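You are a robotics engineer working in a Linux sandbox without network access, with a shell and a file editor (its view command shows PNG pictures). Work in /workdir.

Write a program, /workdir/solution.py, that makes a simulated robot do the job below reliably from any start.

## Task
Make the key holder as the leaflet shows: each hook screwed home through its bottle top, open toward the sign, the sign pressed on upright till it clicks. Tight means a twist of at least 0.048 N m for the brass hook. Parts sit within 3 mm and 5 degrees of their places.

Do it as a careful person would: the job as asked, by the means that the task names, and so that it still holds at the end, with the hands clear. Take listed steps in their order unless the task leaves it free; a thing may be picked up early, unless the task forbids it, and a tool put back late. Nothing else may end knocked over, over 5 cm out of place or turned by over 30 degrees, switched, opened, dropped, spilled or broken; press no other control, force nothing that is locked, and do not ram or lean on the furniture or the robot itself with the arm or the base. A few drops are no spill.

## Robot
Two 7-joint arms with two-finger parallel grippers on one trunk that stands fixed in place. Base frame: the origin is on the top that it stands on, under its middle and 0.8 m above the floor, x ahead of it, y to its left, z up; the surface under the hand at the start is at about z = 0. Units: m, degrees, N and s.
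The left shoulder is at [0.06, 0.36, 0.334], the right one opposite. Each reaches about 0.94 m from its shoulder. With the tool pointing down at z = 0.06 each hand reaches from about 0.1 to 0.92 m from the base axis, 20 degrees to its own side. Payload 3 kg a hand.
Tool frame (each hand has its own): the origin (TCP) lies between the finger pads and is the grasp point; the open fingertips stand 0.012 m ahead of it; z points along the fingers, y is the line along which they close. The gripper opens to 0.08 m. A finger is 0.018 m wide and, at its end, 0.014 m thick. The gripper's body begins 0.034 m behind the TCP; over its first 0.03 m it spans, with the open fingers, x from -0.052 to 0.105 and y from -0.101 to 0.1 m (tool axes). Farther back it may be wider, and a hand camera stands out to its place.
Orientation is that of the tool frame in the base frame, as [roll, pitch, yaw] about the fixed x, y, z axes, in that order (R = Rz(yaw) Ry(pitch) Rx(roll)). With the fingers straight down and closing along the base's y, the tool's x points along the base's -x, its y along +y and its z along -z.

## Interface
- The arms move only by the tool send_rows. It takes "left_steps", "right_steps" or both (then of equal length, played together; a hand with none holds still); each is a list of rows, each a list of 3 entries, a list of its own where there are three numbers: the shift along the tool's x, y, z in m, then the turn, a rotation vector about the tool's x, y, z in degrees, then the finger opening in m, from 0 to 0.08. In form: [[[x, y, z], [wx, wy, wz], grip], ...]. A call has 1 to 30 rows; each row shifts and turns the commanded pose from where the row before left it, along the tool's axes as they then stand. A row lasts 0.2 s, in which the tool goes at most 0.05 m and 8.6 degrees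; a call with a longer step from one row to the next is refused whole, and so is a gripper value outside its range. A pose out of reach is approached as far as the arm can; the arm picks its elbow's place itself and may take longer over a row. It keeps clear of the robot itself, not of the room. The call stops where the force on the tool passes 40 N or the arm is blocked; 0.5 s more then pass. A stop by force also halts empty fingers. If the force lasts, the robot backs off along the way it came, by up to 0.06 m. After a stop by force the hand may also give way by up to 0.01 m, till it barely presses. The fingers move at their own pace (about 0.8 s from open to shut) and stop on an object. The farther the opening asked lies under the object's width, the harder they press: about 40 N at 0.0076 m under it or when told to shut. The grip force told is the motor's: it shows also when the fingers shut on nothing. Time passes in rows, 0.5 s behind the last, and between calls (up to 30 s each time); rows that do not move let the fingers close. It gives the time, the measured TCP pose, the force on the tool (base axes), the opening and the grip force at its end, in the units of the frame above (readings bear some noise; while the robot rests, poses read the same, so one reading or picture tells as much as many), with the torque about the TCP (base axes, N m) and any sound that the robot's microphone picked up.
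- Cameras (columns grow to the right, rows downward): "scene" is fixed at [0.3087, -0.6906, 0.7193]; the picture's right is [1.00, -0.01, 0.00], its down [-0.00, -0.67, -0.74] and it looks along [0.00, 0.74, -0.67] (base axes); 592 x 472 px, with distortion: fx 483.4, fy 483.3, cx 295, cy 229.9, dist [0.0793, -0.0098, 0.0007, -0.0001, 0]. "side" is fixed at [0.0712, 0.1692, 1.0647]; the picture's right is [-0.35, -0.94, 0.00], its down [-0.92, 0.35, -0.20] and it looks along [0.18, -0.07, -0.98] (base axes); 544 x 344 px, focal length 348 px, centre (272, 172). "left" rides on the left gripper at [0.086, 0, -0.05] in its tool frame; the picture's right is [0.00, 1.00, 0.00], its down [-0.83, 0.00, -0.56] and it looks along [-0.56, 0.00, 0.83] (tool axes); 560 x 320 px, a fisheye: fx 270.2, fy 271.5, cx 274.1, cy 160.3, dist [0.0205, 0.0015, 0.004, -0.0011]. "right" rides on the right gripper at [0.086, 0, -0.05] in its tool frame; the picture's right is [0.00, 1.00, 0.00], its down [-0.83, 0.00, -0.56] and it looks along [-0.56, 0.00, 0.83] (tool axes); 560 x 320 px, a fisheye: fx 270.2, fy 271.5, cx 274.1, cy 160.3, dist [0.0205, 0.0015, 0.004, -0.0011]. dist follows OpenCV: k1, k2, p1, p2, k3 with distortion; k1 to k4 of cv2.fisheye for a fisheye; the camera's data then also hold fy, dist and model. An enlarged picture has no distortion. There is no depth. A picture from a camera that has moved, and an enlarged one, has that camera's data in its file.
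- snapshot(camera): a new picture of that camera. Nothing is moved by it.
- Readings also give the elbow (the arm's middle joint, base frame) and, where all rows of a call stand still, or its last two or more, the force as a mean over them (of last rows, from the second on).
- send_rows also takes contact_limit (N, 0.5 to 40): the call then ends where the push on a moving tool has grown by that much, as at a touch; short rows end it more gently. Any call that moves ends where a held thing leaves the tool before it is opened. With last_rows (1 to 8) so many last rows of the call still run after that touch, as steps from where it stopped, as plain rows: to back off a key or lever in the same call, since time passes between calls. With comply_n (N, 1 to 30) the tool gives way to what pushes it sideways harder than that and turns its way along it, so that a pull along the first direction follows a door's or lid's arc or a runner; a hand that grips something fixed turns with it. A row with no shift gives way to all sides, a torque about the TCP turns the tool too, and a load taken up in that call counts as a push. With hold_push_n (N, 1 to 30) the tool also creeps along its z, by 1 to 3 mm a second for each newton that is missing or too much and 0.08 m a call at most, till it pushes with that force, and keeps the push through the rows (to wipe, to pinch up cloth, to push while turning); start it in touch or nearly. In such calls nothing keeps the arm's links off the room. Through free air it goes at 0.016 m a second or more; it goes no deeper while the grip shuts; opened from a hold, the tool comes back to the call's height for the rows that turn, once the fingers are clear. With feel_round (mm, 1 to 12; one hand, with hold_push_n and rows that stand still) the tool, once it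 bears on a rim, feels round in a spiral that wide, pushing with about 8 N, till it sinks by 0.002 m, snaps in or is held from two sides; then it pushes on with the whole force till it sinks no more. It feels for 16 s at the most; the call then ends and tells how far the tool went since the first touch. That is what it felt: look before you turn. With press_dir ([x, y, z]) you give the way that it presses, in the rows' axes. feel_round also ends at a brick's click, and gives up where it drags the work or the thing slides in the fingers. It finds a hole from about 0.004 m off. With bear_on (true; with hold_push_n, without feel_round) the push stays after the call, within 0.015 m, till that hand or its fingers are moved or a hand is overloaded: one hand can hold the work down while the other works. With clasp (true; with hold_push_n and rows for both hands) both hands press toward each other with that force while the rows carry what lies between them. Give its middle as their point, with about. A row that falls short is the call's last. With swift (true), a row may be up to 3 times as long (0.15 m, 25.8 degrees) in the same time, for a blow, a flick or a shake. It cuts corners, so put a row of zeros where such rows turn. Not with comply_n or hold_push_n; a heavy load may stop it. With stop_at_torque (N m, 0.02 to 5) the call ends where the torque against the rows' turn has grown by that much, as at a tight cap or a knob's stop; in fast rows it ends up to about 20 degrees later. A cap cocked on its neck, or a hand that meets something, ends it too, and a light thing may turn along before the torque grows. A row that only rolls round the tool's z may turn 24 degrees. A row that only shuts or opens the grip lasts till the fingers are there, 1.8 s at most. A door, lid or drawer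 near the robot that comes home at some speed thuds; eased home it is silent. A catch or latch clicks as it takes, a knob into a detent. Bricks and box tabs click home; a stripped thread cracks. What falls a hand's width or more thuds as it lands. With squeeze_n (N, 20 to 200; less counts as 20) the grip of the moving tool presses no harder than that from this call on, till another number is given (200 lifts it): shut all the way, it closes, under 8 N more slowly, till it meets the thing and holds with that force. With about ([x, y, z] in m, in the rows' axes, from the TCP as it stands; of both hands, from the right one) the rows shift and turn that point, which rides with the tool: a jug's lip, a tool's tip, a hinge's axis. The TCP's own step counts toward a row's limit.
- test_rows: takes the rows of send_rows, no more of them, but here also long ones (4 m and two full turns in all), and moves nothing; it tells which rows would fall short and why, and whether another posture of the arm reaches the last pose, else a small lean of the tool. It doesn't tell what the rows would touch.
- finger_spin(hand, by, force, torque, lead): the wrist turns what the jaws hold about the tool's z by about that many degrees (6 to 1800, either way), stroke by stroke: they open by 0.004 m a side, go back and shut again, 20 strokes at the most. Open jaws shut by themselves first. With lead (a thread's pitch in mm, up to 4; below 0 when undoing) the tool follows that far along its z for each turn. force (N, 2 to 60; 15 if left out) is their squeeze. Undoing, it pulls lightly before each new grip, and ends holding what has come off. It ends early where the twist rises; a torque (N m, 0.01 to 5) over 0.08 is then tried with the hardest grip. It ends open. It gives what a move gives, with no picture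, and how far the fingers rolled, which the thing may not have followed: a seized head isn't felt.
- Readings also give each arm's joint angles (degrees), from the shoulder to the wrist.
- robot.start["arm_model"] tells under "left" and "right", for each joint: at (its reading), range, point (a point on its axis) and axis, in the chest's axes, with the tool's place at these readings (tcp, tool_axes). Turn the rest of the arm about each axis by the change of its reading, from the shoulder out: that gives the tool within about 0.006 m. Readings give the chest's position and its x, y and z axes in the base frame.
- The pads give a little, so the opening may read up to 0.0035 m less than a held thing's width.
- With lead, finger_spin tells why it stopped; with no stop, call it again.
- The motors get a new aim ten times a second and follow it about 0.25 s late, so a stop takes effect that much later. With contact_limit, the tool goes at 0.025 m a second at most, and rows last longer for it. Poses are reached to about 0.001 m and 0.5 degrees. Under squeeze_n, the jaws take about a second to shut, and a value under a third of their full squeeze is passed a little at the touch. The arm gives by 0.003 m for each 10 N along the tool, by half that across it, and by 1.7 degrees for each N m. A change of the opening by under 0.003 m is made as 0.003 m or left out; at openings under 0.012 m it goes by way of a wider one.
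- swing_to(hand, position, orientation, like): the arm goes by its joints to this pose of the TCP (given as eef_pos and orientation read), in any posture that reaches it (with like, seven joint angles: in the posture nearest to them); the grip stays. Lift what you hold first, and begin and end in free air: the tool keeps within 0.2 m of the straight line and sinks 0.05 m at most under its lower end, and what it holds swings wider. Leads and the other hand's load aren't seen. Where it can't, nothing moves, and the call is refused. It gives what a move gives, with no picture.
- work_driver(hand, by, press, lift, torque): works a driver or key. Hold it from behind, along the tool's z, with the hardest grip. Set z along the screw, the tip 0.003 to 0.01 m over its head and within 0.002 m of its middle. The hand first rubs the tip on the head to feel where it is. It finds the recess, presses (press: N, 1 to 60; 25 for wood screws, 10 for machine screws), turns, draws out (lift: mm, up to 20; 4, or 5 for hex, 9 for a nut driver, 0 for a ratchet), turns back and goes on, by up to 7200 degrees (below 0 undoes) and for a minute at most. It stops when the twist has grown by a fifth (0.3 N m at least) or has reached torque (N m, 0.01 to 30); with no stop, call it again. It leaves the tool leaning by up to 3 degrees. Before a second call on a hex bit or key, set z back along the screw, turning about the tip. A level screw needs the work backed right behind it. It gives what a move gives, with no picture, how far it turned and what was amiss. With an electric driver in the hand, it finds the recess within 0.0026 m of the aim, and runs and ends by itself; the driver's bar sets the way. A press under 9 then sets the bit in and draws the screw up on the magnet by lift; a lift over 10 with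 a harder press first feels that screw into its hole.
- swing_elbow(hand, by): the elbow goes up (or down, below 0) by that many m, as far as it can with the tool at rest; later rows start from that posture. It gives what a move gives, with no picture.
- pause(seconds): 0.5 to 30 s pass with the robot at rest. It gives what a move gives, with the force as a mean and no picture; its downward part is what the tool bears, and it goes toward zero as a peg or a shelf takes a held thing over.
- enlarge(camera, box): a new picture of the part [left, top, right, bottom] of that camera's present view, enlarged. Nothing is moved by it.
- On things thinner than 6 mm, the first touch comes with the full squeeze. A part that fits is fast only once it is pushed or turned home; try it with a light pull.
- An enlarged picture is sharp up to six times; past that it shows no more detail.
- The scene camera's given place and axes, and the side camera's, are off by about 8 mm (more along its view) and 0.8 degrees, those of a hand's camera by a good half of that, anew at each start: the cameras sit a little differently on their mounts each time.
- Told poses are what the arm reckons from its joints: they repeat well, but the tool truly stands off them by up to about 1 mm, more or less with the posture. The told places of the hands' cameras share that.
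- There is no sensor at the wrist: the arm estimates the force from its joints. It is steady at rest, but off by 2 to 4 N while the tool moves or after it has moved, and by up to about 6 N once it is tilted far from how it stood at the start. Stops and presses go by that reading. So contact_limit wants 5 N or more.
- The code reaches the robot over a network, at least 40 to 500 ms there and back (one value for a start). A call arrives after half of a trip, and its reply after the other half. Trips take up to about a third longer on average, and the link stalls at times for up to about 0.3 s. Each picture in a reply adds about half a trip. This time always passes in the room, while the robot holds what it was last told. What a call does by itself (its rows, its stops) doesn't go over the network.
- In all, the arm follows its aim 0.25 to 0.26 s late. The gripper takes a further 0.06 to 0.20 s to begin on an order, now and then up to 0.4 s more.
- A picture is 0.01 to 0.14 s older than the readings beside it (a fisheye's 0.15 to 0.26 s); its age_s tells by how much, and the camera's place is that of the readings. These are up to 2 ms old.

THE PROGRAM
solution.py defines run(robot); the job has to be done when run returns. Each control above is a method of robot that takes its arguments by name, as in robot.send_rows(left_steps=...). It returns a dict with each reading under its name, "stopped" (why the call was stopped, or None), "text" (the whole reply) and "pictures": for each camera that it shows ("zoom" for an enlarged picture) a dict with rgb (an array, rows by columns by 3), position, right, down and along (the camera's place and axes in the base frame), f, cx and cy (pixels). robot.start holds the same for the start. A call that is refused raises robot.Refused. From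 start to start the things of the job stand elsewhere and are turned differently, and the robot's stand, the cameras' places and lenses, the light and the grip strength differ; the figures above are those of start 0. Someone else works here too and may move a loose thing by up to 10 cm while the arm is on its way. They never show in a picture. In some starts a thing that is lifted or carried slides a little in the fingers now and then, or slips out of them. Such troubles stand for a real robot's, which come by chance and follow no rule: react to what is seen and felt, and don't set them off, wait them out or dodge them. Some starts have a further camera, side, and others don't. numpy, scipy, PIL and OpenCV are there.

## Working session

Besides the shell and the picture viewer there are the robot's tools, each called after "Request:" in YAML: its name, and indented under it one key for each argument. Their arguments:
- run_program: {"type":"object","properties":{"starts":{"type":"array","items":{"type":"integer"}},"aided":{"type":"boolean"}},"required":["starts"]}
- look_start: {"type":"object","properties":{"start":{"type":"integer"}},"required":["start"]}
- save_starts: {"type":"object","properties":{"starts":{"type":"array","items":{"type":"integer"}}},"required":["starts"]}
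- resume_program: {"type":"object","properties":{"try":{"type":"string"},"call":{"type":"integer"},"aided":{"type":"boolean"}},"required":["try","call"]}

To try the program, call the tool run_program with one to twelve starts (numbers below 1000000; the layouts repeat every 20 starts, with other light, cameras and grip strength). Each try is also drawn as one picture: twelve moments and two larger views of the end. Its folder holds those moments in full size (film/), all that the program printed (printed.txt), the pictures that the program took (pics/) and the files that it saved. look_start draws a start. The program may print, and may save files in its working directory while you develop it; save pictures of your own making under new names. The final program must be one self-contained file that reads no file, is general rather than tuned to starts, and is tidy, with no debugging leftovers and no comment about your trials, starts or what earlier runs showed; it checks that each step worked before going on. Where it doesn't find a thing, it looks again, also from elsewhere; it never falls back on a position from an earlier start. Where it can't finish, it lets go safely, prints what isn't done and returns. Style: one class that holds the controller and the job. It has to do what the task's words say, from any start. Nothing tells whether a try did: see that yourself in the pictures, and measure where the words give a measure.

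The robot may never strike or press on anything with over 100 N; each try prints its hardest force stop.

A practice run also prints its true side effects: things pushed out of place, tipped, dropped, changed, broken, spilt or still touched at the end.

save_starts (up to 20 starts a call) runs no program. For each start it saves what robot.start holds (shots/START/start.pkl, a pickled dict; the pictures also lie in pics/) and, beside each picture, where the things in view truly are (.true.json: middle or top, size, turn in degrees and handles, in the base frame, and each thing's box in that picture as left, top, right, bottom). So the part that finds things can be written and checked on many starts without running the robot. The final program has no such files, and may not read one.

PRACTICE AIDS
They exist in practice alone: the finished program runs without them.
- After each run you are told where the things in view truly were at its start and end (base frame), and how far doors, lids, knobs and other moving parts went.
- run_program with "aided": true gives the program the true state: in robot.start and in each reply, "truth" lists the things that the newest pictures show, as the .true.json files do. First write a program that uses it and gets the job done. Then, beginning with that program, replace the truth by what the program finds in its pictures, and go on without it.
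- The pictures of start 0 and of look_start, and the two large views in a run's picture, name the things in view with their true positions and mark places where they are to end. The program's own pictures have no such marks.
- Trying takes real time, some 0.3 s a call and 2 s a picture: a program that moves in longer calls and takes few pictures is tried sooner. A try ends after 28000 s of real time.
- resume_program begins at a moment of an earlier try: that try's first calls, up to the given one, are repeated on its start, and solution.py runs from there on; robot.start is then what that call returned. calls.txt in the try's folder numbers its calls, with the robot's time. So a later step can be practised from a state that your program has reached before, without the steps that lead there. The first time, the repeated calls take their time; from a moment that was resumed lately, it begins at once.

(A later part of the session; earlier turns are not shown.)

Request:
run_program:
  starts: [281,282,284,286,287,288,289,291,292,293,295,296]

```text
start 281: the program ran to its end; ended at 1223 s after 484 calls; force stops 0; side effects: none; picture: runs/065_start281/film.png
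truly, at the start (base frame, m): drilled red top middle [0.279, 0.387, 0.015], turned 156.0 degrees; drilled orange top middle [0.384, 0.416, 0.012], turned -129.0 degrees; drilled yellow top middle [0.469, 0.394, 0.015], turned -92.0 degrees; drilled green top middle [0.422, 0.319, 0.015], turned 160.0 degrees; drilled blue top middle [0.189, 0.126, 0.015], turned -178.0 degrees; brass hook middle [0.425, 0.21, 0.061], turned -90.0 degrees; brass hook middle [0.425, 0.135, 0.061], turned -90.0 degrees; brass hook middle [0.425, 0.06, 0.061], turned -90.0 degrees; brass hook middle [0.425, -0.015, 0.061], turned -90.0 degrees; brass hook middle [0.425, -0.09, 0.061], turned -90.0 degrees; white sign middle [0.372, -0.236, 0.016], turned -81.0 degrees; key holder leaflet middle [0.655, 0.186, 0.133], turned -82.0 degrees; orange spray button middle [0.77, -0.42, 0.19], slid to -0.0 (shut 0.0, open 0.003); cordless screwdriver middle [0.488, -0.457, 0.13], turned -28.0 degrees; direction switch middle [0.483, -0.459, 0.16], slid to 0.0 (shut 0.0, open 0.008); orange spray paint can middle [0.77, -0.42, 0.09], turned -90.0 degrees
truly, at the end (base frame, m): drilled red top middle [0.274, 0.21, 0.029], turned 125.0 degrees; drilled orange top middle [0.274, 0.135, 0.029], turned 160.0 degrees; drilled yellow top middle [0.273, 0.06, 0.029], turned -150.0 degrees; drilled green top middle [0.273, -0.015, 0.029], turned 101.0 degrees; drilled blue top middle [0.272, -0.09, 0.029], turned 151.0 degrees; brass hook middle [0.274, 0.21, 0.063], turned -91.0 degrees; brass hook middle [0.274, 0.135, 0.063], turned -90.0 degrees; brass hook middle [0.273, 0.06, 0.063], turned -90.0 degrees; brass hook middle [0.273, -0.015, 0.063], turned -90.0 degrees; brass hook middle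 [0.272, -0.09, 0.063], turned -90.0 degrees; white sign middle [0.327, 0.06, 0.034], turned -91.0 degrees; bit holder middle [0.57, -0.501, 0.189], turned to 0.0 degrees (shut 0.0, open 360.0); direction switch middle [0.483, -0.459, 0.16], slid to 0.0 (shut 0.0, open 0.008); cordless screwdriver middle [0.488, -0.457, 0.13], turned -28.0 degrees; screwdriver trigger middle [0.498, -0.462, 0.14], slid to -0.0 (shut 0.0, open 0.008); sponge middle [0.475, -0.65, 0.016]
truly, parts that move: orange spray button slides from 0 (shut) to 3 (open) mm: -0 at the start, -0 to -0 on the way, -0 at the end; direction switch slides from 0 (shut) to 8 (open) mm: 0 at the start, 0 to 0 on the way, 0 at the end; screwdriver trigger slides from 0 (shut) to 8 (open) mm: -0 at the start, -0 to -0 on the way, -0 at the end; bit holder turns from 0 (shut) to 360 (open) degrees: 0 at the start, 0 to 0 on the way, 0 at the end
The key holder is made.

start 282: the program ran to its end; ended at 1151 s after 519 calls; force stops 0; side effects: none; picture: runs/065_start282/film.png
truly, at the start (base frame, m): drilled red top middle [0.402, 0.191, 0.015], turned 16.0 degrees; drilled orange top middle [0.394, 0.267, 0.012], turned -159.0 degrees; drilled yellow top middle [0.423, 0.137, 0.015], turned -144.0 degrees; drilled green top middle [0.218, 0.183, 0.015], turned -127.0 degrees; drilled blue top middle [0.203, 0.266, 0.012], turned 41.0 degrees; brass hook middle [0.425, 0.06, 0.061], turned -90.0 degrees; brass hook middle [0.425, -0.015, 0.061], turned -90.0 degrees; brass hook middle [0.425, -0.09, 0.061], turned -90.0 degrees; brass hook middle [0.425, -0.165, 0.061], turned -90.0 degrees; brass hook middle [0.425, -0.24, 0.061], turned -90.0 degrees; white sign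 middle [0.366, -0.368, 0.016], turned -56.0 degrees; key holder leaflet middle [0.705, -0.025, 0.133], turned -96.0 degrees; orange spray button middle [0.77, -0.57, 0.19], slid to -0.0 (shut 0.0, open 0.003); cordless screwdriver middle [0.488, -0.607, 0.13], turned -28.0 degrees; direction switch middle [0.483, -0.609, 0.16], slid to 0.0 (shut 0.0, open 0.008); screwdriver trigger middle [0.498, -0.612, 0.14], slid to -0.0 (shut 0.0, open 0.008)
truly, at the end (base frame, m): drilled red top middle [0.273, 0.06, 0.029], turned 15.0 degrees; drilled orange top middle [0.273, -0.015, 0.029], turned 130.0 degrees; drilled yellow top middle [0.273, -0.09, 0.029], turned -174.0 degrees; drilled green top middle [0.273, -0.165, 0.029], turned -158.0 degrees; drilled blue top middle [0.272, -0.24, 0.029], turned -13.0 degrees; brass hook middle [0.272, 0.06, 0.063], turned -90.0 degrees; brass hook middle [0.272, -0.015, 0.063], turned -90.0 degrees; brass hook middle [0.272, -0.09, 0.063], turned -90.0 degrees; brass hook middle [0.273, -0.165, 0.063], turned -90.0 degrees; brass hook middle [0.273, -0.24, 0.063], turned -90.0 degrees; white sign middle [0.326, -0.09, 0.034], turned -90.0 degrees; cordless screwdriver middle [0.488, -0.607, 0.13], turned -28.0 degrees; bit holder middle [0.57, -0.651, 0.189], turned to 0.0 degrees (shut 0.0, open 360.0); screwdriver trigger middle [0.498, -0.612, 0.14], slid to -0.0 (shut 0.0, open 0.008); battery pack middle [0.487, -0.607, 0.03], turned -28.0 degrees; silver top board middle [0.36, 0.545, 0.024], turned -88.0 degrees
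truly, parts that move: orange spray button slides from 0 (shut) to 3 (open) mm: -0 at the start, -0 to -0 on the way, -0 at the end; direction switch slides from 0 (shut) to 8 (open) mm: 0 at the start, 0 to 0 on the way, 0 at the end; screwdriver trigger slides from 0 (shut) to 8 (open) mm: -0 at the start, -0 to -0 on the way, -0 at the end; bit holder turns from 0 (shut) to 360 (open) degrees: 0 at the start, 0 to 0 on the way, 0 at the end
The key holder is made.

start 284: the program ran to its end; ended at 1178 s after 477 calls; force stops 0; side effects: none; picture: runs/065_start284/film.png
truly, at the start (base frame, m): drilled red top middle [0.189, 0.205, 0.015], turned -31.0 degrees; drilled orange top middle [0.303, 0.287, 0.015], turned 45.0 degrees; drilled yellow top middle [0.418, 0.327, 0.006], turned 47.0 degrees; drilled green top middle [0.383, 0.166, 0.015], turned 121.0 degrees; drilled blue top middle [0.195, 0.059, 0.015], turned -173.0 degrees; brass hook middle [0.425, 0.11, 0.061], turned -90.0 degrees; brass hook middle [0.425, 0.035, 0.061], turned -90.0 degrees; brass hook middle [0.425, -0.04, 0.061], turned -90.0 degrees; brass hook middle [0.425, -0.115, 0.061], turned -90.0 degrees; brass hook middle [0.425, -0.19, 0.061], turned -90.0 degrees; white sign middle [0.272, -0.292, 0.016], turned -19.0 degrees; key holder leaflet middle [0.655, 0.133, 0.133], turned -101.0 degrees; key holder board middle [0.33, -0.04, 0.017], turned -90.0 degrees; teal plaque middle [0.295, -0.04, 0.022], turned -90.0 degrees; cordless screwdriver middle [0.488, -0.557, 0.13], turned -28.0 degrees; direction switch middle [0.483, -0.559, 0.16], slid to 0.0 (shut 0.0, open 0.008)
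truly, at the end (base frame, m): drilled red top middle [0.273, 0.11, 0.029], turned -47.0 degrees; drilled orange top middle [0.273, 0.036, 0.029], turned 30.0 degrees; drilled yellow top middle [0.274, -0.04, 0.029], turned -8.0 degrees; drilled green top middle [0.274, -0.115, 0.029], turned 91.0 degrees; drilled blue top middle [0.274, -0.189, 0.029], turned -173.0 degrees; brass hook middle [0.273, 0.11, 0.063], turned -90.0 degrees; brass hook middle [0.273, 0.035, 0.063], turned -89.0 degrees; brass hook middle [0.273, -0.04, 0.063], turned -89.0 degrees; brass hook middle [0.274, -0.115, 0.063], turned -89.0 degrees; brass hook middle [0.274, -0.19, 0.063], turned -89.0 degrees; white sign middle [0.327, -0.04, 0.034], turned -90.0 degrees; direction switch middle [0.483, -0.559, 0.16], slid to 0.0 (shut 0.0, open 0.008); cordless screwdriver middle [0.488, -0.557, 0.13], turned -28.0 degrees; bit holder middle [0.57, -0.601, 0.189], turned to 0.0 degrees (shut 0.0, open 360.0); silver top board middle [0.36, 0.595, 0.024], turned -88.0 degrees; battery pack middle [0.487, -0.557, 0.03], turned -28.0 degrees
truly, parts that move: direction switch slides from 0 (shut) to 8 (open) mm: 0 at the start, 0 to 0 on the way, 0 at the end; bit holder turns from 0 (shut) to 360 (open) degrees: 0 at the start, 0 to 0 on the way, 0 at the end; screwdriver trigger slides from 0 (shut) to 8 (open) mm: -0 at the start, -0 to -0 on the way, -0 at the end
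The key holder is made.

start 286: the program ran to its end; ended at 1094 s after 506 calls; force stops 0; side effects: none; picture: runs/065_start286/film.png
truly, at the start (base frame, m): drilled red top middle [0.343, 0.305, 0.015], turned 125.0 degrees; drilled orange top middle [0.434, 0.308, 0.015], turned -129.0 degrees; drilled yellow top middle [0.258, 0.287, 0.015], turned 102.0 degrees; drilled green top middle [0.199, 0.013, 0.015], turned 171.0 degrees; drilled blue top middle [0.208, 0.235, 0.015], turned -81.0 degrees; brass hook middle [0.425, 0.11, 0.061], turned -90.0 degrees; brass hook middle [0.425, 0.035, 0.061], turned -90.0 degrees; brass hook middle [0.425, -0.04, 0.061], turned -90.0 degrees; brass hook middle [0.425, -0.115, 0.061], turned -90.0 degrees; brass hook middle [0.425, -0.19, 0.061], turned -90.0 degrees; white sign middle [0.265, -0.307, 0.016], turned -56.0 degrees; key holder leaflet middle [0.64, 0.099, 0.133], turned -87.0 degrees; key holder board middle [0.33, -0.04, 0.017], turned -90.0 degrees; wooden hanger middle [0.668, 0.599, 0.006], turned -88.0 degrees; silver top board middle [0.36, 0.595, 0.024], turned -89.0 degrees; teal plaque middle [0.295, -0.04, 0.022], turned -90.0 degrees
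truly, at the end (base frame, m): drilled red top middle [0.273, 0.11, 0.029], turned 122.0 degrees; drilled orange top middle [0.273, 0.035, 0.029], turned -127.0 degrees; drilled yellow top middle [0.273, -0.04, 0.029], turned 87.0 degrees; drilled green top middle [0.274, -0.115, 0.029], turned 171.0 degrees; drilled blue top middle [0.274, -0.19, 0.029], turned 170.0 degrees; brass hook middle [0.272, 0.109, 0.063], turned -89.0 degrees; brass hook middle [0.273, 0.034, 0.063], turned -89.0 degrees; brass hook middle [0.273, -0.041, 0.063], turned -89.0 degrees; brass hook middle [0.274, -0.116, 0.063], turned -89.0 degrees; brass hook middle [0.274, -0.191, 0.063], turned -89.0 degrees; white sign middle [0.327, -0.04, 0.034], turned -90.0 degrees; direction switch middle [0.483, -0.559, 0.16], slid to 0.0 (shut 0.0, open 0.008); bit holder middle [0.57, -0.601, 0.189], turned to 0.0 degrees (shut 0.0, open 360.0); cordless screwdriver middle [0.488, -0.557, 0.13], turned -28.0 degrees; silver top board middle [0.36, 0.595, 0.024], turned -89.0 degrees; battery pack middle [0.487, -0.557, 0.03], turned -28.0 degrees
truly, parts that move: orange spray button slides from 0 (shut) to 3 (open) mm: -0 at the start, -0 to -0 on the way, -0 at the end; screwdriver trigger slides from 0 (shut) to 8 (open) mm: -0 at the start, -0 to -0 on the way, -0 at the end; direction switch slides from 0 (shut) to 8 (open) mm: 0 at the start, 0 to 0 on the way, 0 at the end; bit holder turns from 0 (shut) to 360 (open) degrees: 0 at the start, 0 to 0 on the way, 0 at the end
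The key holder is made.

start 287: the program ran to its end; ended at 1329 s after 499 calls; force stops 0; side effects: none; picture: runs/065_start287/film.png
truly, at the start (base frame, m): drilled red top middle [0.445, 0.331, 0.015], turned -14.0 degrees; drilled orange top middle [0.291, 0.257, 0.015], turned 12.0 degrees; drilled yellow top middle [0.229, 0.307, 0.015], turned -85.0 degrees; drilled green top middle [0.268, 0.366, 0.012], turned -137.0 degrees; drilled blue top middle [0.365, 0.347, 0.015], turned -79.0 degrees; brass hook middle [0.425, 0.16, 0.061], turned -90.0 degrees; brass hook middle [0.425, 0.085, 0.061], turned -90.0 degrees; brass hook middle [0.425, 0.01, 0.061], turned -90.0 degrees; brass hook middle [0.425, -0.065, 0.061], turned -90.0 degrees; brass hook middle [0.425, -0.14, 0.061], turned -90.0 degrees; white sign middle [0.33, -0.32, 0.016], turned 66.0 degrees; key holder leaflet middle [0.688, 0.108, 0.133], turned -101.0 degrees; key holder board middle [0.33, 0.01, 0.017], turned -90.0 degrees; silver top board middle [0.36, 0.645, 0.024], turned -89.0 degrees; teal plaque middle [0.295, 0.01, 0.022], turned -90.0 degrees; wooden hanger middle [0.668, 0.649, 0.006], turned -88.0 degrees
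truly, at the end (base frame, m): drilled red top middle [0.274, 0.16, 0.029], turned -57.0 degrees; drilled orange top middle [0.274, 0.085, 0.029], turned -3.0 degrees; drilled yellow top middle [0.273, 0.01, 0.029], turned -95.0 degrees; drilled green top middle [0.272, -0.065, 0.029], turned 151.0 degrees; drilled blue top middle [0.271, -0.14, 0.029], turned -139.0 degrees; brass hook middle [0.274, 0.16, 0.063], turned -90.0 degrees; brass hook middle [0.273, 0.085, 0.063], turned -90.0 degrees; brass hook middle [0.273, 0.01, 0.063], turned -90.0 degrees; brass hook middle [0.272, -0.065, 0.063], turned -90.0 degrees; brass hook middle [0.272, -0.14, 0.063], turned -90.0 degrees; white sign middle [0.327, 0.01, 0.034], turned -90.0 degrees; bit holder middle [0.57, -0.551, 0.189], turned to 0.0 degrees (shut 0.0, open 360.0); direction switch middle [0.483, -0.509, 0.16], slid to 0.0 (shut 0.0, open 0.008); cordless screwdriver middle [0.488, -0.507, 0.13], turned -28.0 degrees; screwdriver trigger middle [0.498, -0.512, 0.14], slid to -0.0 (shut 0.0, open 0.008); silver top board middle [0.36, 0.645, 0.024], turned -89.0 degrees
truly, parts that move: bit holder turns from 0 (shut) to 360 (open) degrees: 0 at the start, 0 to 0 on the way, 0 at the end; direction switch slides from 0 (shut) to 8 (open) mm: 0 at the start, 0 to 0 on the way, 0 at the end; screwdriver trigger slides from 0 (shut) to 8 (open) mm: -0 at the start, -0 to -0 on the way, -0 at the end
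A step went wrong: a pose was out of reach
The key holder is made.

start 288: the program ran to its end; ended at 1425 s after 780 calls; force stops 0; side effects: none; picture: runs/065_start288/film.png
truly, at the start (base frame, m): drilled red top middle [0.386, 0.192, 0.015], turned 47.0 degrees; drilled orange top middle [0.379, 0.107, 0.015], turned -7.0 degrees; drilled yellow top middle [0.189, 0.252, 0.015], turned 41.0 degrees; drilled green top middle [0.215, 0.158, 0.015], turned 168.0 degrees; drilled blue top middle [0.326, 0.254, 0.015], turned -11.0 degrees; brass hook middle [0.425, 0.06, 0.061], turned -90.0 degrees; brass hook middle [0.425, -0.015, 0.061], turned -90.0 degrees; brass hook middle [0.425, -0.09, 0.061], turned -90.0 degrees; brass hook middle [0.425, -0.165, 0.061], turned -90.0 degrees; brass hook middle [0.425, -0.24, 0.061], turned -90.0 degrees; white sign middle [0.3, -0.405, 0.016], turned 76.0 degrees; key holder leaflet middle [0.688, 0.014, 0.133], turned -98.0 degrees; key holder board middle [0.33, -0.09, 0.017], turned -90.0 degrees; teal plaque middle [0.295, -0.09, 0.022], turned -90.0 degrees; orange spray button middle [0.77, -0.57, 0.19], slid to -0.0 (shut 0.0, open 0.003); silver top board middle [0.36, 0.545, 0.024], turned -88.0 degrees
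truly, at the end (base frame, m): drilled red top middle [0.274, 0.06, 0.03], turned 50.0 degrees; drilled orange top middle [0.273, -0.015, 0.032], turned 6.0 degrees; drilled yellow top middle [0.272, -0.09, 0.034], turned -93.0 degrees; drilled green top middle [0.272, -0.165, 0.035], turned 137.0 degrees; drilled blue top middle [0.272, -0.24, 0.037], turned -54.0 degrees; brass hook middle [0.274, 0.061, 0.064], turned -90.0 degrees; brass hook middle [0.273, -0.014, 0.066], turned -90.0 degrees; brass hook middle [0.273, -0.089, 0.068], turned -90.0 degrees; brass hook middle [0.272, -0.164, 0.07], turned -90.0 degrees; brass hook middle [0.424, -0.239, 0.061], turned -90.0 degrees; white sign middle [0.327, -0.09, 0.039], turned -90.0 degrees; cordless screwdriver middle [0.488, -0.607, 0.13], turned -28.0 degrees; bit holder middle [0.57, -0.651, 0.189], turned to 0.0 degrees (shut 0.0, open 360.0); screwdriver trigger middle [0.498, -0.612, 0.14], slid to -0.0 (shut 0.0, open 0.008); battery pack middle [0.487, -0.607, 0.03], turned -28.0 degrees; silver top board middle [0.36, 0.545, 0.024], turned -88.0 degrees
truly, parts that move: orange spray button slides from 0 (shut) to 3 (open) mm: -0 at the start, -0 to -0 on the way, -0 at the end; bit holder turns from 0 (shut) to 360 (open) degrees: 0 at the start, 0 to 0 on the way, 0 at the end; screwdriver trigger slides from 0 (shut) to 8 (open) mm: -0 at the start, -0 to -0 on the way, -0 at the end; direction switch slides from 0 (shut) to 8 (open) mm: 0 at the start, 0 to 0 on the way, 0 at the end
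A step went wrong: the blue top doesn't show in its seat
Not done: the blue top is not in place; the blue hook is not in place.

start 289: the program ran to its end; ended at 1178 s after 500 calls; force stops 0; side effects: none; picture: runs/065_start289/film.png
truly, at the start (base frame, m): drilled red top middle [0.181, 0.079, 0.013], turned 89.0 degrees; drilled orange top middle [0.428, 0.184, 0.015], turned -92.0 degrees; drilled yellow top middle [0.353, 0.182, 0.015], turned -164.0 degrees; drilled green top middle [0.296, 0.151, 0.015], turned -7.0 degrees; drilled blue top middle [0.438, 0.251, 0.015], turned 107.0 degrees; brass hook middle [0.425, 0.06, 0.061], turned -90.0 degrees; brass hook middle [0.425, -0.015, 0.061], turned -90.0 degrees; brass hook middle [0.425, -0.09, 0.061], turned -90.0 degrees; brass hook middle [0.425, -0.165, 0.061], turned -90.0 degrees; brass hook middle [0.425, -0.24, 0.061], turned -90.0 degrees; white sign middle [0.374, -0.39, 0.016], turned -100.0 degrees; key holder leaflet middle [0.643, -0.014, 0.133], turned -102.0 degrees; key holder board middle [0.33, -0.09, 0.017], turned -90.0 degrees; teal plaque middle [0.295, -0.09, 0.022], turned -90.0 degrees; cordless screwdriver middle [0.488, -0.607, 0.13], turned -28.0 degrees; direction switch middle [0.483, -0.609, 0.16], slid to 0.0 (shut 0.0, open 0.008)
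truly, at the end (base frame, m): drilled red top middle [0.275, 0.06, 0.029], turned 77.0 degrees; drilled orange top middle [0.274, -0.015, 0.029], turned -93.0 degrees; drilled yellow top middle [0.274, -0.09, 0.029], turned 174.0 degrees; drilled green top middle [0.273, -0.164, 0.029], turned -36.0 degrees; drilled blue top middle [0.272, -0.24, 0.029], turned 64.0 degrees; brass hook middle [0.274, 0.06, 0.063], turned -91.0 degrees; brass hook middle [0.274, -0.015, 0.063], turned -90.0 degrees; brass hook middle [0.273, -0.09, 0.063], turned -90.0 degrees; brass hook middle [0.273, -0.165, 0.063], turned -90.0 degrees; brass hook middle [0.273, -0.24, 0.063], turned -90.0 degrees; white sign middle [0.327, -0.09, 0.034], turned -90.0 degrees; cordless screwdriver middle [0.488, -0.607, 0.13], turned -28.0 degrees; bit holder middle [0.57, -0.651, 0.189], turned to 0.0 degrees (shut 0.0, open 360.0); battery pack middle [0.487, -0.607, 0.03], turned -28.0 degrees; silver top board middle [0.36, 0.545, 0.024], turned -89.0 degrees; orange spray button middle [0.77, -0.57, 0.19], slid to -0.0 (shut 0.0, open 0.003)
truly, parts that move: direction switch slides from 0 (shut) to 8 (open) mm: 0 at the start, 0 to 0 on the way, 0 at the end; bit holder turns from 0 (shut) to 360 (open) degrees: 0 at the start, 0 to 0 on the way, 0 at the end; screwdriver trigger slides from 0 (shut) to 8 (open) mm: -0 at the start, -0 to -0 on the way, -0 at the end; orange spray button slides from 0 (shut) to 3 (open) mm: -0 at the start, -0 to -0 on the way, -0 at the end
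The key holder is made.

start 291: the program ran to its end; ended at 1390 s after 549 calls; force stops 0; side effects: none; picture: runs/065_start291/film.png
truly, at the start (base frame, m): drilled red top middle [0.308, 0.219, 0.015], turned -88.0 degrees; drilled orange top middle [0.397, 0.212, 0.015], turned -74.0 degrees; drilled yellow top middle [0.284, 0.319, 0.011], turned -94.0 degrees; drilled green top middle [0.462, 0.276, 0.015], turned -148.0 degrees; drilled blue top middle [0.339, 0.27, 0.015], turned -134.0 degrees; brass hook middle [0.425, 0.11, 0.061], turned -90.0 degrees; brass hook middle [0.425, 0.035, 0.061], turned -90.0 degrees; brass hook middle [0.425, -0.04, 0.061], turned -90.0 degrees; brass hook middle [0.425, -0.115, 0.061], turned -90.0 degrees; brass hook middle [0.425, -0.19, 0.061], turned -90.0 degrees; white sign middle [0.209, -0.084, 0.016], turned -89.0 degrees; key holder leaflet middle [0.651, 0.139, 0.133], turned -98.0 degrees; wooden batten middle [0.355, 0.48, 0.01], turned -89.0 degrees; silver top board middle [0.36, 0.595, 0.024], turned -89.0 degrees; wooden hanger middle [0.668, 0.599, 0.006], turned -88.0 degrees; hanger hook middle [0.784, 0.602, 0.006], turned -88.0 degrees
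truly, at the end (base frame, m): drilled red top middle [0.275, 0.111, 0.029], turned -88.0 degrees; drilled orange top middle [0.275, 0.036, 0.029], turned -78.0 degrees; drilled yellow top middle [0.274, -0.039, 0.029], turned -173.0 degrees; drilled green top middle [0.273, -0.114, 0.029], turned 152.0 degrees; drilled blue top middle [0.274, -0.189, 0.029], turned -170.0 degrees; brass hook middle [0.274, 0.111, 0.063], turned -90.0 degrees; brass hook middle [0.274, 0.036, 0.063], turned -90.0 degrees; brass hook middle [0.274, -0.039, 0.063], turned -90.0 degrees; brass hook middle [0.274, -0.114, 0.063], turned -90.0 degrees; brass hook middle [0.273, -0.189, 0.063], turned -90.0 degrees; white sign middle [0.328, -0.039, 0.034], turned -90.0 degrees; direction switch middle [0.483, -0.559, 0.16], slid to 0.0 (shut 0.0, open 0.008); bit holder middle [0.57, -0.601, 0.189], turned to 0.0 degrees (shut 0.0, open 360.0); cordless screwdriver middle [0.488, -0.557, 0.13], turned -28.0 degrees; silver top board middle [0.36, 0.595, 0.024], turned -89.0 degrees; battery pack middle [0.487, -0.557, 0.03], turned -28.0 degrees
truly, parts that move: bit holder turns from 0 (shut) to 360 (open) degrees: 0 at the start, 0 to 0 on the way, 0 at the end; direction switch slides from 0 (shut) to 8 (open) mm: 0 at the start, 0 to 0 on the way, 0 at the end
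The key holder is made.

start 292: the program ran to its end; ended at 1336 s after 605 calls; force stops 0; side effects: none; picture: runs/065_start292/film.png
truly, at the start (base frame, m): drilled red top middle [0.178, 0.154, 0.012], turned 173.0 degrees; drilled orange top middle [0.18, 0.317, 0.013], turned 6.0 degrees; drilled yellow top middle [0.424, 0.321, 0.015], turned 55.0 degrees; drilled green top middle [0.398, 0.243, 0.015], turned 60.0 degrees; drilled blue top middle [0.241, 0.33, 0.015], turned 132.0 degrees; brass hook middle [0.425, 0.16, 0.061], turned -90.0 degrees; brass hook middle [0.425, 0.085, 0.061], turned -90.0 degrees; brass hook middle [0.425, 0.01, 0.061], turned -90.0 degrees; brass hook middle [0.425, -0.065, 0.061], turned -90.0 degrees; brass hook middle [0.425, -0.14, 0.061], turned -90.0 degrees; white sign middle [0.3, -0.349, 0.013], turned -179.0 degrees; key holder leaflet middle [0.614, 0.116, 0.133], turned -90.0 degrees; orange spray button middle [0.77, -0.47, 0.19], slid to -0.0 (shut 0.0, open 0.003); cordless screwdriver middle [0.488, -0.507, 0.13], turned -28.0 degrees; direction switch middle [0.483, -0.509, 0.16], slid to 0.0 (shut 0.0, open 0.008); screwdriver trigger middle [0.498, -0.512, 0.14], slid to -0.0 (shut 0.0, open 0.008)
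truly, at the end (base frame, m): drilled red top middle [0.274, 0.159, 0.029], turned 145.0 degrees; drilled orange top middle [0.274, 0.084, 0.029], turned -95.0 degrees; drilled yellow top middle [0.274, 0.009, 0.029], turned -4.0 degrees; drilled green top middle [0.273, -0.066, 0.029], turned 8.0 degrees; drilled blue top middle [0.273, -0.141, 0.029], turned -4.0 degrees; brass hook middle [0.274, 0.159, 0.063], turned -90.0 degrees; brass hook middle [0.274, 0.084, 0.063], turned -90.0 degrees; brass hook middle [0.273, 0.009, 0.063], turned -90.0 degrees; brass hook middle [0.273, -0.066, 0.063], turned -90.0 degrees; brass hook middle [0.273, -0.141, 0.063], turned -90.0 degrees; white sign middle [0.327, 0.009, 0.034], turned -90.0 degrees; bit holder middle [0.57, -0.551, 0.189], turned to 0.0 degrees (shut 0.0, open 360.0); direction switch middle [0.483, -0.509, 0.16], slid to 0.0 (shut 0.0, open 0.008); cordless screwdriver middle [0.488, -0.507, 0.13], turned -28.0 degrees; screwdriver trigger middle [0.498, -0.512, 0.14], slid to -0.0 (shut 0.0, open 0.008); silver top board middle [0.36, 0.645, 0.024], turned -89.0 degrees
truly, parts that move: orange spray button slides from 0 (shut) to 3 (open) mm: -0 at the start, -0 to -0 on the way, -0 at the end; direction switch slides from 0 (shut) to 8 (open) mm: 0 at the start, 0 to 0 on the way, 0 at the end; screwdriver trigger slides from 0 (shut) to 8 (open) mm: -0 at the start, -0 to -0 on the way, -0 at the end; bit holder turns from 0 (shut) to 360 (open) degrees: 0 at the start, 0 to 0 on the way, 0 at the end
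The key holder is made.

start 293: the program ran to its end; ended at 1112 s after 509 calls; force stops 0; side effects: none; picture: runs/065_start293/film.png
truly, at the start (base frame, m): drilled red top middle [0.357, 0.252, 0.015], turned 108.0 degrees; drilled orange top middle [0.178, 0.084, 0.012], turned -140.0 degrees; drilled yellow top middle [0.403, 0.364, 0.014], turned -172.0 degrees; drilled green top middle [0.413, 0.221, 0.015], turned 169.0 degrees; drilled blue top middle [0.255, 0.318, 0.015], turned 41.0 degrees; brass hook middle [0.425, 0.16, 0.061], turned -90.0 degrees; brass hook middle [0.425, 0.085, 0.061], turned -90.0 degrees; brass hook middle [0.425, 0.01, 0.061], turned -90.0 degrees; brass hook middle [0.425, -0.065, 0.061], turned -90.0 degrees; brass hook middle [0.425, -0.14, 0.061], turned -90.0 degrees; white sign middle [0.383, -0.29, 0.016], turned -90.0 degrees; key holder leaflet middle [0.671, 0.141, 0.133], turned -84.0 degrees; key holder board middle [0.33, 0.01, 0.017], turned -90.0 degrees; teal plaque middle [0.295, 0.01, 0.022], turned -90.0 degrees; wooden hanger middle [0.668, 0.649, 0.006], turned -88.0 degrees; silver top board middle [0.36, 0.645, 0.024], turned -89.0 degrees
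truly, at the end (base frame, m): drilled red top middle [0.275, 0.16, 0.029], turned 105.0 degrees; drilled orange top middle [0.275, 0.085, 0.029], turned -162.0 degrees; drilled yellow top middle [0.275, 0.01, 0.029], turned 101.0 degrees; drilled green top middle [0.274, -0.065, 0.029], turned 124.0 degrees; drilled blue top middle [0.274, -0.14, 0.029], turned 10.0 degrees; brass hook middle [0.274, 0.159, 0.063], turned -90.0 degrees; brass hook middle [0.274, 0.084, 0.063], turned -90.0 degrees; brass hook middle [0.274, 0.009, 0.063], turned -90.0 degrees; brass hook middle [0.274, -0.066, 0.063], turned -90.0 degrees; brass hook middle [0.274, -0.141, 0.063], turned -90.0 degrees; white sign middle [0.328, 0.009, 0.034], turned -90.0 degrees; bit holder middle [0.57, -0.551, 0.189], turned to 0.0 degrees (shut 0.0, open 360.0); direction switch middle [0.483, -0.509, 0.16], slid to 0.0 (shut 0.0, open 0.008); cordless screwdriver middle [0.488, -0.507, 0.13], turned -28.0 degrees; silver top board middle [0.36, 0.645, 0.024], turned -89.0 degrees; battery pack middle [0.487, -0.507, 0.03], turned -28.0 degrees
truly, parts that move: screwdriver trigger slides from 0 (shut) to 8 (open) mm: -0 at the start, -0 to -0 on the way, -0 at the end; direction switch slides from 0 (shut) to 8 (open) mm: 0 at the start, 0 to 0 on the way, 0 at the end; bit holder turns from 0 (shut) to 360 (open) degrees: 0 at the start, 0 to 0 on the way, 0 at the end
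The key holder is made.

start 295: the program ran to its end; ended at 1276 s after 514 calls; force stops 0; side effects: none; picture: runs/065_start295/film.png
truly, at the start (base frame, m): drilled red top middle [0.428, 0.294, 0.015], turned 165.0 degrees; drilled orange top middle [0.414, 0.365, 0.013], turned -7.0 degrees; drilled yellow top middle [0.379, 0.27, 0.015], turned -105.0 degrees; drilled green top middle [0.196, 0.304, 0.015], turned -136.0 degrees; drilled blue top middle [0.18, 0.202, 0.013], turned 73.0 degrees; brass hook middle [0.425, 0.16, 0.061], turned -90.0 degrees; brass hook middle [0.425, 0.085, 0.061], turned -90.0 degrees; brass hook middle [0.425, 0.01, 0.061], turned -90.0 degrees; brass hook middle [0.425, -0.065, 0.061], turned -90.0 degrees; brass hook middle [0.425, -0.14, 0.061], turned -90.0 degrees; white sign middle [0.278, -0.307, 0.016], turned 65.0 degrees; orange spray button middle [0.77, -0.47, 0.19], slid to -0.0 (shut 0.0, open 0.003); key holder leaflet middle [0.709, 0.097, 0.133], turned -95.0 degrees; wooden hanger middle [0.668, 0.649, 0.006], turned -88.0 degrees; orange spray paint can middle [0.77, -0.47, 0.09], turned -90.0 degrees; bit holder middle [0.57, -0.551, 0.189], turned to 0.0 degrees (shut 0.0, open 360.0)
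truly, at the end (base frame, m): drilled red top middle [0.274, 0.159, 0.029], turned 168.0 degrees; drilled orange top middle [0.274, 0.084, 0.029], turned -85.0 degrees; drilled yellow top middle [0.273, 0.009, 0.029], turned -104.0 degrees; drilled green top middle [0.273, -0.066, 0.029], turned -149.0 degrees; drilled blue top middle [0.272, -0.141, 0.029], turned 38.0 degrees; brass hook middle [0.274, 0.159, 0.063], turned -90.0 degrees; brass hook middle [0.273, 0.084, 0.063], turned -91.0 degrees; brass hook middle [0.273, 0.009, 0.063], turned -91.0 degrees; brass hook middle [0.273, -0.066, 0.063], turned -91.0 degrees; brass hook middle [0.272, -0.141, 0.063], turned -90.0 degrees; white sign middle [0.327, 0.009, 0.034], turned -90.0 degrees; bit holder middle [0.57, -0.551, 0.189], turned to 0.0 degrees (shut 0.0, open 360.0); direction switch middle [0.483, -0.509, 0.16], slid to 0.0 (shut 0.0, open 0.008); cordless screwdriver middle [0.488, -0.507, 0.13], turned -28.0 degrees; screwdriver trigger middle [0.498, -0.512, 0.14], slid to -0.0 (shut 0.0, open 0.008); silver top board middle [0.36, 0.645, 0.024], turned -89.0 degrees
truly, parts that move: orange spray button slides from 0 (shut) to 3 (open) mm: -0 at the start, -0 to -0 on the way, -0 at the end; bit holder turns from 0 (shut) to 360 (open) degrees: 0 at the start, 0 to 0 on the way, 0 at the end; screwdriver trigger slides from 0 (shut) to 8 (open) mm: -0 at the start, -0 to -0 on the way, -0 at the end; direction switch slides from 0 (shut) to 8 (open) mm: 0 at the start, 0 to 0 on the way, 0 at the end
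The key holder is made.

start 296: the program ran to its end; ended at 1249 s after 489 calls; force stops 0; side effects: none; picture: runs/065_start296/film.png
truly, at the start (base frame, m): drilled red top middle [0.434, 0.368, 0.012], turned -177.0 degrees; drilled orange top middle [0.187, 0.043, 0.015], turned 81.0 degrees; drilled yellow top middle [0.202, 0.1, 0.015], turned 160.0 degrees; drilled green top middle [0.196, 0.365, 0.013], turned -147.0 degrees; drilled blue top middle [0.261, 0.316, 0.015], turned 46.0 degrees; brass hook middle [0.425, 0.16, 0.061], turned -90.0 degrees; brass hook middle [0.425, 0.085, 0.061], turned -90.0 degrees; brass hook middle [0.425, 0.01, 0.061], turned -90.0 degrees; brass hook middle [0.425, -0.065, 0.061], turned -90.0 degrees; brass hook middle [0.425, -0.14, 0.061], turned -90.0 degrees; white sign middle [0.323, -0.292, 0.016], turned -151.0 degrees; key holder leaflet middle [0.688, 0.096, 0.133], turned -75.0 degrees; key holder board middle [0.33, 0.01, 0.017], turned -90.0 degrees; teal plaque middle [0.295, 0.01, 0.022], turned -90.0 degrees; silver top board middle [0.36, 0.645, 0.024], turned -88.0 degrees; wooden hanger middle [0.668, 0.649, 0.006], turned -88.0 degrees
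truly, at the end (base frame, m): drilled red top middle [0.274, 0.16, 0.029], turned -133.0 degrees; drilled orange top middle [0.274, 0.085, 0.029], turned 96.0 degrees; drilled yellow top middle [0.273, 0.01, 0.029], turned 145.0 degrees; drilled green top middle [0.272, -0.065, 0.029], turned 121.0 degrees; drilled blue top middle [0.271, -0.14, 0.029], turned 15.0 degrees; brass hook middle [0.274, 0.16, 0.063], turned -90.0 degrees; brass hook middle [0.274, 0.085, 0.063], turned -90.0 degrees; brass hook middle [0.273, 0.01, 0.063], turned -90.0 degrees; brass hook middle [0.272, -0.065, 0.063], turned -90.0 degrees; brass hook middle [0.272, -0.14, 0.063], turned -90.0 degrees; white sign middle [0.327, 0.009, 0.034], turned -90.0 degrees; bit holder middle [0.57, -0.551, 0.189], turned to 0.0 degrees (shut 0.0, open 360.0); direction switch middle [0.483, -0.509, 0.16], slid to 0.0 (shut 0.0, open 0.008); cordless screwdriver middle [0.488, -0.507, 0.13], turned -28.0 degrees; silver top board middle [0.36, 0.645, 0.024], turned -88.0 degrees; battery pack middle [0.487, -0.507, 0.03], turned -28.0 degrees
truly, parts that move: direction switch slides from 0 (shut) to 8 (open) mm: 0 at the start, 0 to 0 on the way, 0 at the end; bit holder turns from 0 (shut) to 360 (open) degrees: 0 at the start, 0 to 0 on the way, 0 at the end; screwdriver trigger slides from 0 (shut) to 8 (open) mm: -0 at the start, -0 to -0 on the way, -0 at the end
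The key holder is made.
```

```bash
cd /workdir && cat runs/065_start288/printed.txt && ls runs/065_start288/film runs/065_start288/pics | grep -v json | tr '\n' ' '; echo; awk '{printf "%s:%s:%s ", $1,$2,substr($4,1,4)}' runs/065_start288/calls.txt | cut -c1-9000
```

```text
A step went wrong: the blue top doesn't show in its seat
Not done: the blue top is not in place; the blue hook is not in place.
runs/065_start288/film: 00_0s.png 01_57s.png 02_95s.png 03_154s.png 04_219s.png 05_341s.png 06_475s.png 07_694s.png 08_819s.png 09_1015s.png 10_1188s.png 11_1425s.png  runs/065_start288/pics: 000_left.png 000_right.png 000_scene.png 000_side.png 010_left.png 013_left.png 015_left.png 018_left.png 020_left.png 025_right.png 028_right.png 030_right.png 033_right.png 035_right.png 039_right.png 040_zoom.png 044_right.png 045_zoom.png 049_right.png 050_zoom.png 062_zoom.png 070_right.png 071_zoom.png 075_right.png 076_zoom.png 087_zoom.png 094_right.png 095_zoom.png 103_right.png 104_zoom.png 116_right.png 117_zoom.png 132_zoom.png 140_right.png 141_zoom.png 146_right.png 147_zoom.png 158_zoom.png 165_right.png 166_zoom.png 172_left.png 173_zoom.png 214_left.png 215_zoom.png 226_zoom.png 234_left.png 235_zoom.png 238_left.png 254_left.png 265_left.png 266_zoom.png 274_left.png 286_zoom.png 293_zoom.png 345_zoom.png 349_zoom.png 356_zoom.png 406_zoom.png 412_zoom.png 419_zoom.png 485_zoom.png 490_zoom.png 498_zoom.png 545_zoom.png 551_zoom.png 558_zoom.png 565_zoom.png 568_zoom.png 576_zoom.png 583_zoom.png 589_zoom.png 597_zoom.png 606_left.png 607_zoom.png 610_left.png 611_zoom.png 622_zoom.png 634_left.png 635_zoom.png 645_zoom.png 653_left.png 654_zoom.png 660_left.png 661_zoom.png 671_zoom.png 679_left.png 680_zoom.png 683_left.png 684_zoom.png 694_zoom.png 702_left.png 703_zoom.png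 707_left.png 708_zoom.png 718_zoom.png 726_left.png 727_zoom.png 730_left.png 731_zoom.png 740_zoom.png 749_left.png 750_zoom.png 761_zoom.png 769_left.png 770_zoom.png 773_left.png 774_zoom.png 784_zoom.png 792_left.png 793_zoom.png 796_left.png 797_zoom.png 807_zoom.png 815_left.png 816_zoom.png 820_left.png 821_zoom.png 830_zoom.png 838_left.png 839_zoom.png 
1:1.5:send 2:4.4:send 3:5.9:swin 4:7.0:send 5:10.2:send 6:11.8:swin 7:15.4:send 8:15.6:snap 9:18.3:send 10:18.4:snap 11:20.4:send 12:20.5:snap 13:23.6:send 14:23.8:snap 15:27.1:send 16:27.2:snap 17:35.7:send 18:37.4:swin 19:40.5:send 20:40.6:snap 21:43.1:send 22:43.2:snap 23:45.2:send 24:45.3:snap 25:48.6:send 26:48.8:snap 27:51.9:send 28:52.0:snap 29:57.2:test 30:60.0:send 31:60.2:snap 32:60.9:enla 33:61.7:test 34:63.7:send 35:63.9:snap 36:64.6:enla 37:66.9:test 38:70.2:send 39:70.3:snap 40:71.0:enla 41:73.0:test 42:74.3:send 43:75.8:send 44:76.8:send 45:78.9:send 46:80.3:send 47:81.3:send 48:81.7:test 49:83.3:send 50:83.5:enla 51:85.1:send 52:86.1:send 53:88.5:send 54:89.4:send 55:90.4:send 56:91.8:send 57:92.0:snap 58:92.7:enla 59:95.2:test 60:99.6:send 61:99.8:snap 62:100.4:enla 63:102.8:test 64:103.9:send 65:105.4:send 66:107.4:send 67:108.8:send 68:109.9:send 69:110.2:test 70:112.7:send 71:112.8:enla 72:114.5:send 73:116.9:send 74:117.7:send 75:118.8:send 76:120.2:send 77:120.3:snap 78:120.9:enla 79:122.5:test 80:122.7:test 81:122.9:test 82:123.1:test 83:123.2:test 84:126.8:send 85:126.9:snap 86:127.5:enla 87:128.9:test 88:129.1:test 89:129.3:test 90:129.5:test 91:129.6:test 92:129.7:test 93:130.0:test 94:136.8:send 95:138.7:send 96:138.8:snap 97:139.3:enla 98:140.9:test 99:141.1:test 100:141.2:test 101:141.4:test 102:141.6:test 103:142.9:send 104:144.3:send 105:146.4:send 106:147.6:send 107:148.7:send 108:149.0:test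 109:153.7:send 110:153.9:enla 111:155.4:send 112:156.5:send 113:158.9:send 114:159.8:send 115:160.8:send 116:162.2:send 117:162.4:snap 118:162.9:enla 119:167.6:send 120:169.4:test 121:175.1:send 122:175.2:snap 123:175.7:enla 124:177.8:test 125:179.1:send 126:180.6:send 127:181.6:send 128:183.6:send 129:185.1:send 130:186.1:send 131:186.5:test 132:189.6:send 133:189.7:enla 134:192.5:send 135:195.2:send 136:196.1:send 137:197.1:send 138:198.5:send 139:198.7:snap 140:199.1:enla 141:203.6:send 142:205.9:swin 143:207.9:test 144:212.5:send 145:212.7:snap 146:213.0:enla 147:215.2:test 148:216.5:send 149:219.0:send 150:220.0:send 151:222.0:send 152:223.5:send 153:224.5:send 154:224.9:test 155:225.1:test 156:225.3:test 157:225.5:test 158:225.7:test 159:225.9:test 160:226.1:test 161:226.3:test 162:226.5:test 163:226.7:test 164:226.9:test 165:227.1:test 166:227.3:test 167:227.5:test 168:227.7:test 169:227.9:test 170:228.2:test 171:228.3:test 172:228.6:test 173:228.8:test 174:229.0:test 175:232.9:test 176:234.6:send 177:237.4:send 178:238.4:send 179:239.8:send 180:243.9:send 181:246.3:swin 182:248.4:test 183:252.5:send 184:252.6:snap 185:252.9:enla 186:255.3:test 187:256.6:send 188:258.1:send 189:259.1:send 190:261.1:send 191:262.4:send 192:263.4:send 193:263.8:test 194:267.1:send 195:267.2:enla 196:268.9:send 197:269.9:send 198:272.3:send 199:273.1:send 200:274.7:send 201:276.1:send 202:276.2:snap 203:276.6:enla 204:277.2:test 205:279.3:send 206:279.4:snap 207:280.1:test 208:281.4:send 209:282.9:send 210:283.9:send 211:285.9:send 212:287.0:send 213:288.0:send 214:291.8:test 215:294.1:send 216:296.9:send 217:298.0:send 218:299.4:send 219:300.4:test 220:306.1:send 221:306.2:snap 222:307.2:test 223:308.6:send 224:310.0:send 225:311.1:send 226:313.1:send 227:314.4:send 228:315.4:send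 229:315.8:test 230:320.7:send 231:320.9:snap 232:321.1:enla 233:322.5:send 234:323.9:send 235:325.0:send 236:328.0:send 237:329.9:send 238:331.3:send 239:331.4:snap 240:331.8:test 241:335.2:send 242:336.5:send 243:338.1:send 244:339.1:send 245:341.3:send 246:342.7:send 247:343.9:send 248:344.1:test 249:346.2:send 250:346.3:enla 251:349.4:send 252:350.4:send 253:352.1:send 254:353.1:send 255:355.3:send 256:357.4:send 257:357.5:enla 258:359.8:send 259:361.0:send 260:362.0:send 261:365.7:send 262:370.9:send 263:372.3:send 264:373.6:send 265:374.6:send 266:378.7:send 267:380.8:send 268:383.6:send 269:389.7:send 270:392.0:send 271:395.1:send 272:401.1:send 273:403.0:send 274:405.4:send 275:411.2:send 276:413.4:send 277:416.3:send 278:423.1:send 279:424.6:send 280:427.2:send 281:433.4:send 282:434.9:send 283:437.5:send 284:443.7:send 285:445.9:send 286:448.1:send 287:454.0:send 288:456.0:send 289:458.6:send 290:464.7:send 291:466.1:send 292:468.7:send 293:475.0:send 294:476.6:send 295:479.6:send 296:485.7:send 297:487.8:send 298:490.4:send 299:491.2:send 300:492.4:send 301:493.5:send 302:495.9:send 303:496.1:enla 304:497.3:test 305:501.0:send 306:501.1:enla 307:504.1:send 308:505.1:send 309:506.8:send 310:507.8:send 311:510.2:send 312:512.3:send 313:512.4:enla 314:514.6:send 315:515.9:send 316:516.9:send 317:520.4:send 318:525.6:send 319:527.1:send 320:528.3:send 321:529.4:send 322:533.2:send 323:535.3:send 324:538.4:send 325:544.4:send 326:545.8:send 327:548.1:send 328:553.9:send 329:556.8:send 330:559.0:send 331:566.2:send 332:568.4:send 333:570.6:send 334:576.5:send 335:578.4:send 336:580.6:send 337:586.7:send 338:588.7:send 339:591.7:send 340:598.7:send 341:600.8:send 342:603.5:send 343:609.3:send 344:611.4:send 345:614.9:send 346:621.7:send 347:623.7:send 348:625.9:send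 349:632.3:send 350:633.8:send 351:637.2:send 352:643.2:send 353:644.5:send 354:647.3:send 355:648.6:send 356:649.9:send 357:651.1:send 358:653.5:send 359:653.7:enla 360:659.3:send 361:660.5:swin 362:660.7:test 363:666.0:send 364:666.2:enla 365:669.2:send 366:670.2:send 367:671.8:send 368:672.9:send 369:675.3:send 370:677.4:send 371:677.5:enla 372:679.9:send 373:681.1:send 374:682.1:send 375:685.3:send 376:686.6:send 377:687.8:send 378:688.9:send 379:690.6:send 380:691.9:send 381:693.1:send 382:694.1:send 383:695.9:send 384:697.3:send 385:698.5:send 386:699.6:send 387:701.3:send 388:702.5:send 389:703.8:send 390:704.8:send 391:707.0:send 392:712.5:send 393:714.7:send 394:716.0:send 395:717.0:send 396:720.9:send 397:723.0:send 398:725.2:send 399:731.3:send 400:732.5:send 401:735.5:send 402:742.5:send 403:744.6:send 404:747.0:send 405:753.3:send 406:755.4:send 407:758.0:send 408:764.3:send 409:765.9:send 410:768.9:send 411:775.9:send 412:777.4:send 413:779.6:send 414:785.9:send 415:788.0:send 416:790.2:send 417:796.3:send 418:798.4:send 419:801.5:send 420:808.5:send 421:811.0:send 422:813.4:send 423:819.4:send 424:821.5:send 425:824.9:send 426:831.5:send 427:833.7:send 428:837.0:send 429:837.8:send 430:839.0:send 431:840.1:send 432:842.5:send 433:842.7:enla 434:848.9:send 435:854.1:swin 436:854.3:test 437:859.9:send 438:860.0:enla 439:863.0:send 440:864.0:send 441:865.7:send 442:866.7:send 443:868.9:send 444:871.0:send 445:871.1:enla 446:873.5:send 447:874.7:send 448:878.6:send 449:884.0:send 450:885.8:send 451:887.0:send 452:888.1:send 453:892.1:send 454:893.4:send 455:895.6:send 456:901.8:send 457:903.7:send 458:905.9:send 459:912.1:send 460:914.3:send 461:916.5:send 462:922.5:send 463:924.0:send 464:926.2:send 465:932.5:send 466:934.6:send 467:936.8:send 468:942.9:send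 469:944.3:send 470:946.5:send 471:952.4:send 472:953.6:send 473:955.8:send 474:962.1:send 475:964.2:send 476:966.5:send 477:972.3:send 478:973.7:send 479:976.4:send 480:982.6:send 481:984.5:send 482:986.9:send 483:992.7:send 484:994.8:send 485:997.4:send 486:998.3:send 487:999.5:send 488:1000.5:send 489:1003.0:send 490:1003.1:enla 491:1009.5:send 492:1014.6:swin 493:1014.9:test 494:1020.8:send 495:1020.9:enla 496:1023.8:send 497:1024.8:send 498:1026.5:send 499:1027.5:send 500:1030.0:send 501:1032.0:send 502:1032.1:enla 503:1034.3:send 504:1035.5:send 505:1036.5:send 506:1040.2:send 507:1042.6:send 508:1044.3:send 509:1044.4:enla 510:1045.6:test 511:1048.1:send 512:1048.2:enla 513:1050.2:send 514:1051.4:send 515:1052.4:send 516:1054.1:send 517:1055.6:send 518:1057.0:send 519:1059.1:send 520:1059.2:enla 521:1061.2:send 522:1062.5:send 523:1066.1:send 524:1068.6:send 525:1070.6:send 526:1070.8:enla 527:1073.0:send 528:1074.3:send 529:1077.9:send 530:1080.3:send 531:1082.4:send 532:1082.5:enla 533:1084.8:send 534:1086.0:send 535:1087.0:send 536:1088.9:send 537:1090.4:send 538:1091.8:send 539:1093.8:send 540:1094.0:enla 541:1096.1:send 542:1097.3:send 543:1098.4:send 544:1102.2:send 545:1103.5:send 546:1104.9:send 547:1106.4:test 548:1108.6:send 549:1108.8:snap 550:1109.1:enla 551:1110.9:test 552:1117.0:send 553:1117.2:snap 554:1117.5:enla 555:1118.8:test 556:1120.1:send 557:1121.5:send 558:1122.6:send 559:1124.7:send 560:1126.2:send 561:1127.2:send 562:1127.5:test 563:1129.3:send 564:1129.5:enla 565:1131.7:test 566:1133.5:send 567:1135.8:send 568:1137.0:send 569:1138.0:send 570:1139.5:send 571:1146.2:send 572:1147.0:send 573:1151.9:swin 574:1153.4:test 575:1159.3:send 576:1159.4:snap 577:1159.8:enla 578:1161.8:test 579:1162.9:send 580:1164.3:send 581:1165.3:send 582:1167.4:send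 583:1168.8:send 584:1169.8:send 585:1170.1:test 586:1172.3:send 587:1172.5:enla 588:1174.0:send 589:1175.1:send 590:1176.7:send 591:1178.2:send 592:1179.1:send 593:1180.1:send 594:1181.5:send 595:1181.7:snap 596:1182.0:enla 597:1188.0:send 598:1189.4:test 599:1196.1:send 600:1197.3:send 601:1197.4:snap 602:1197.8:enla 603:1199.3:test 604:1200.7:s
```

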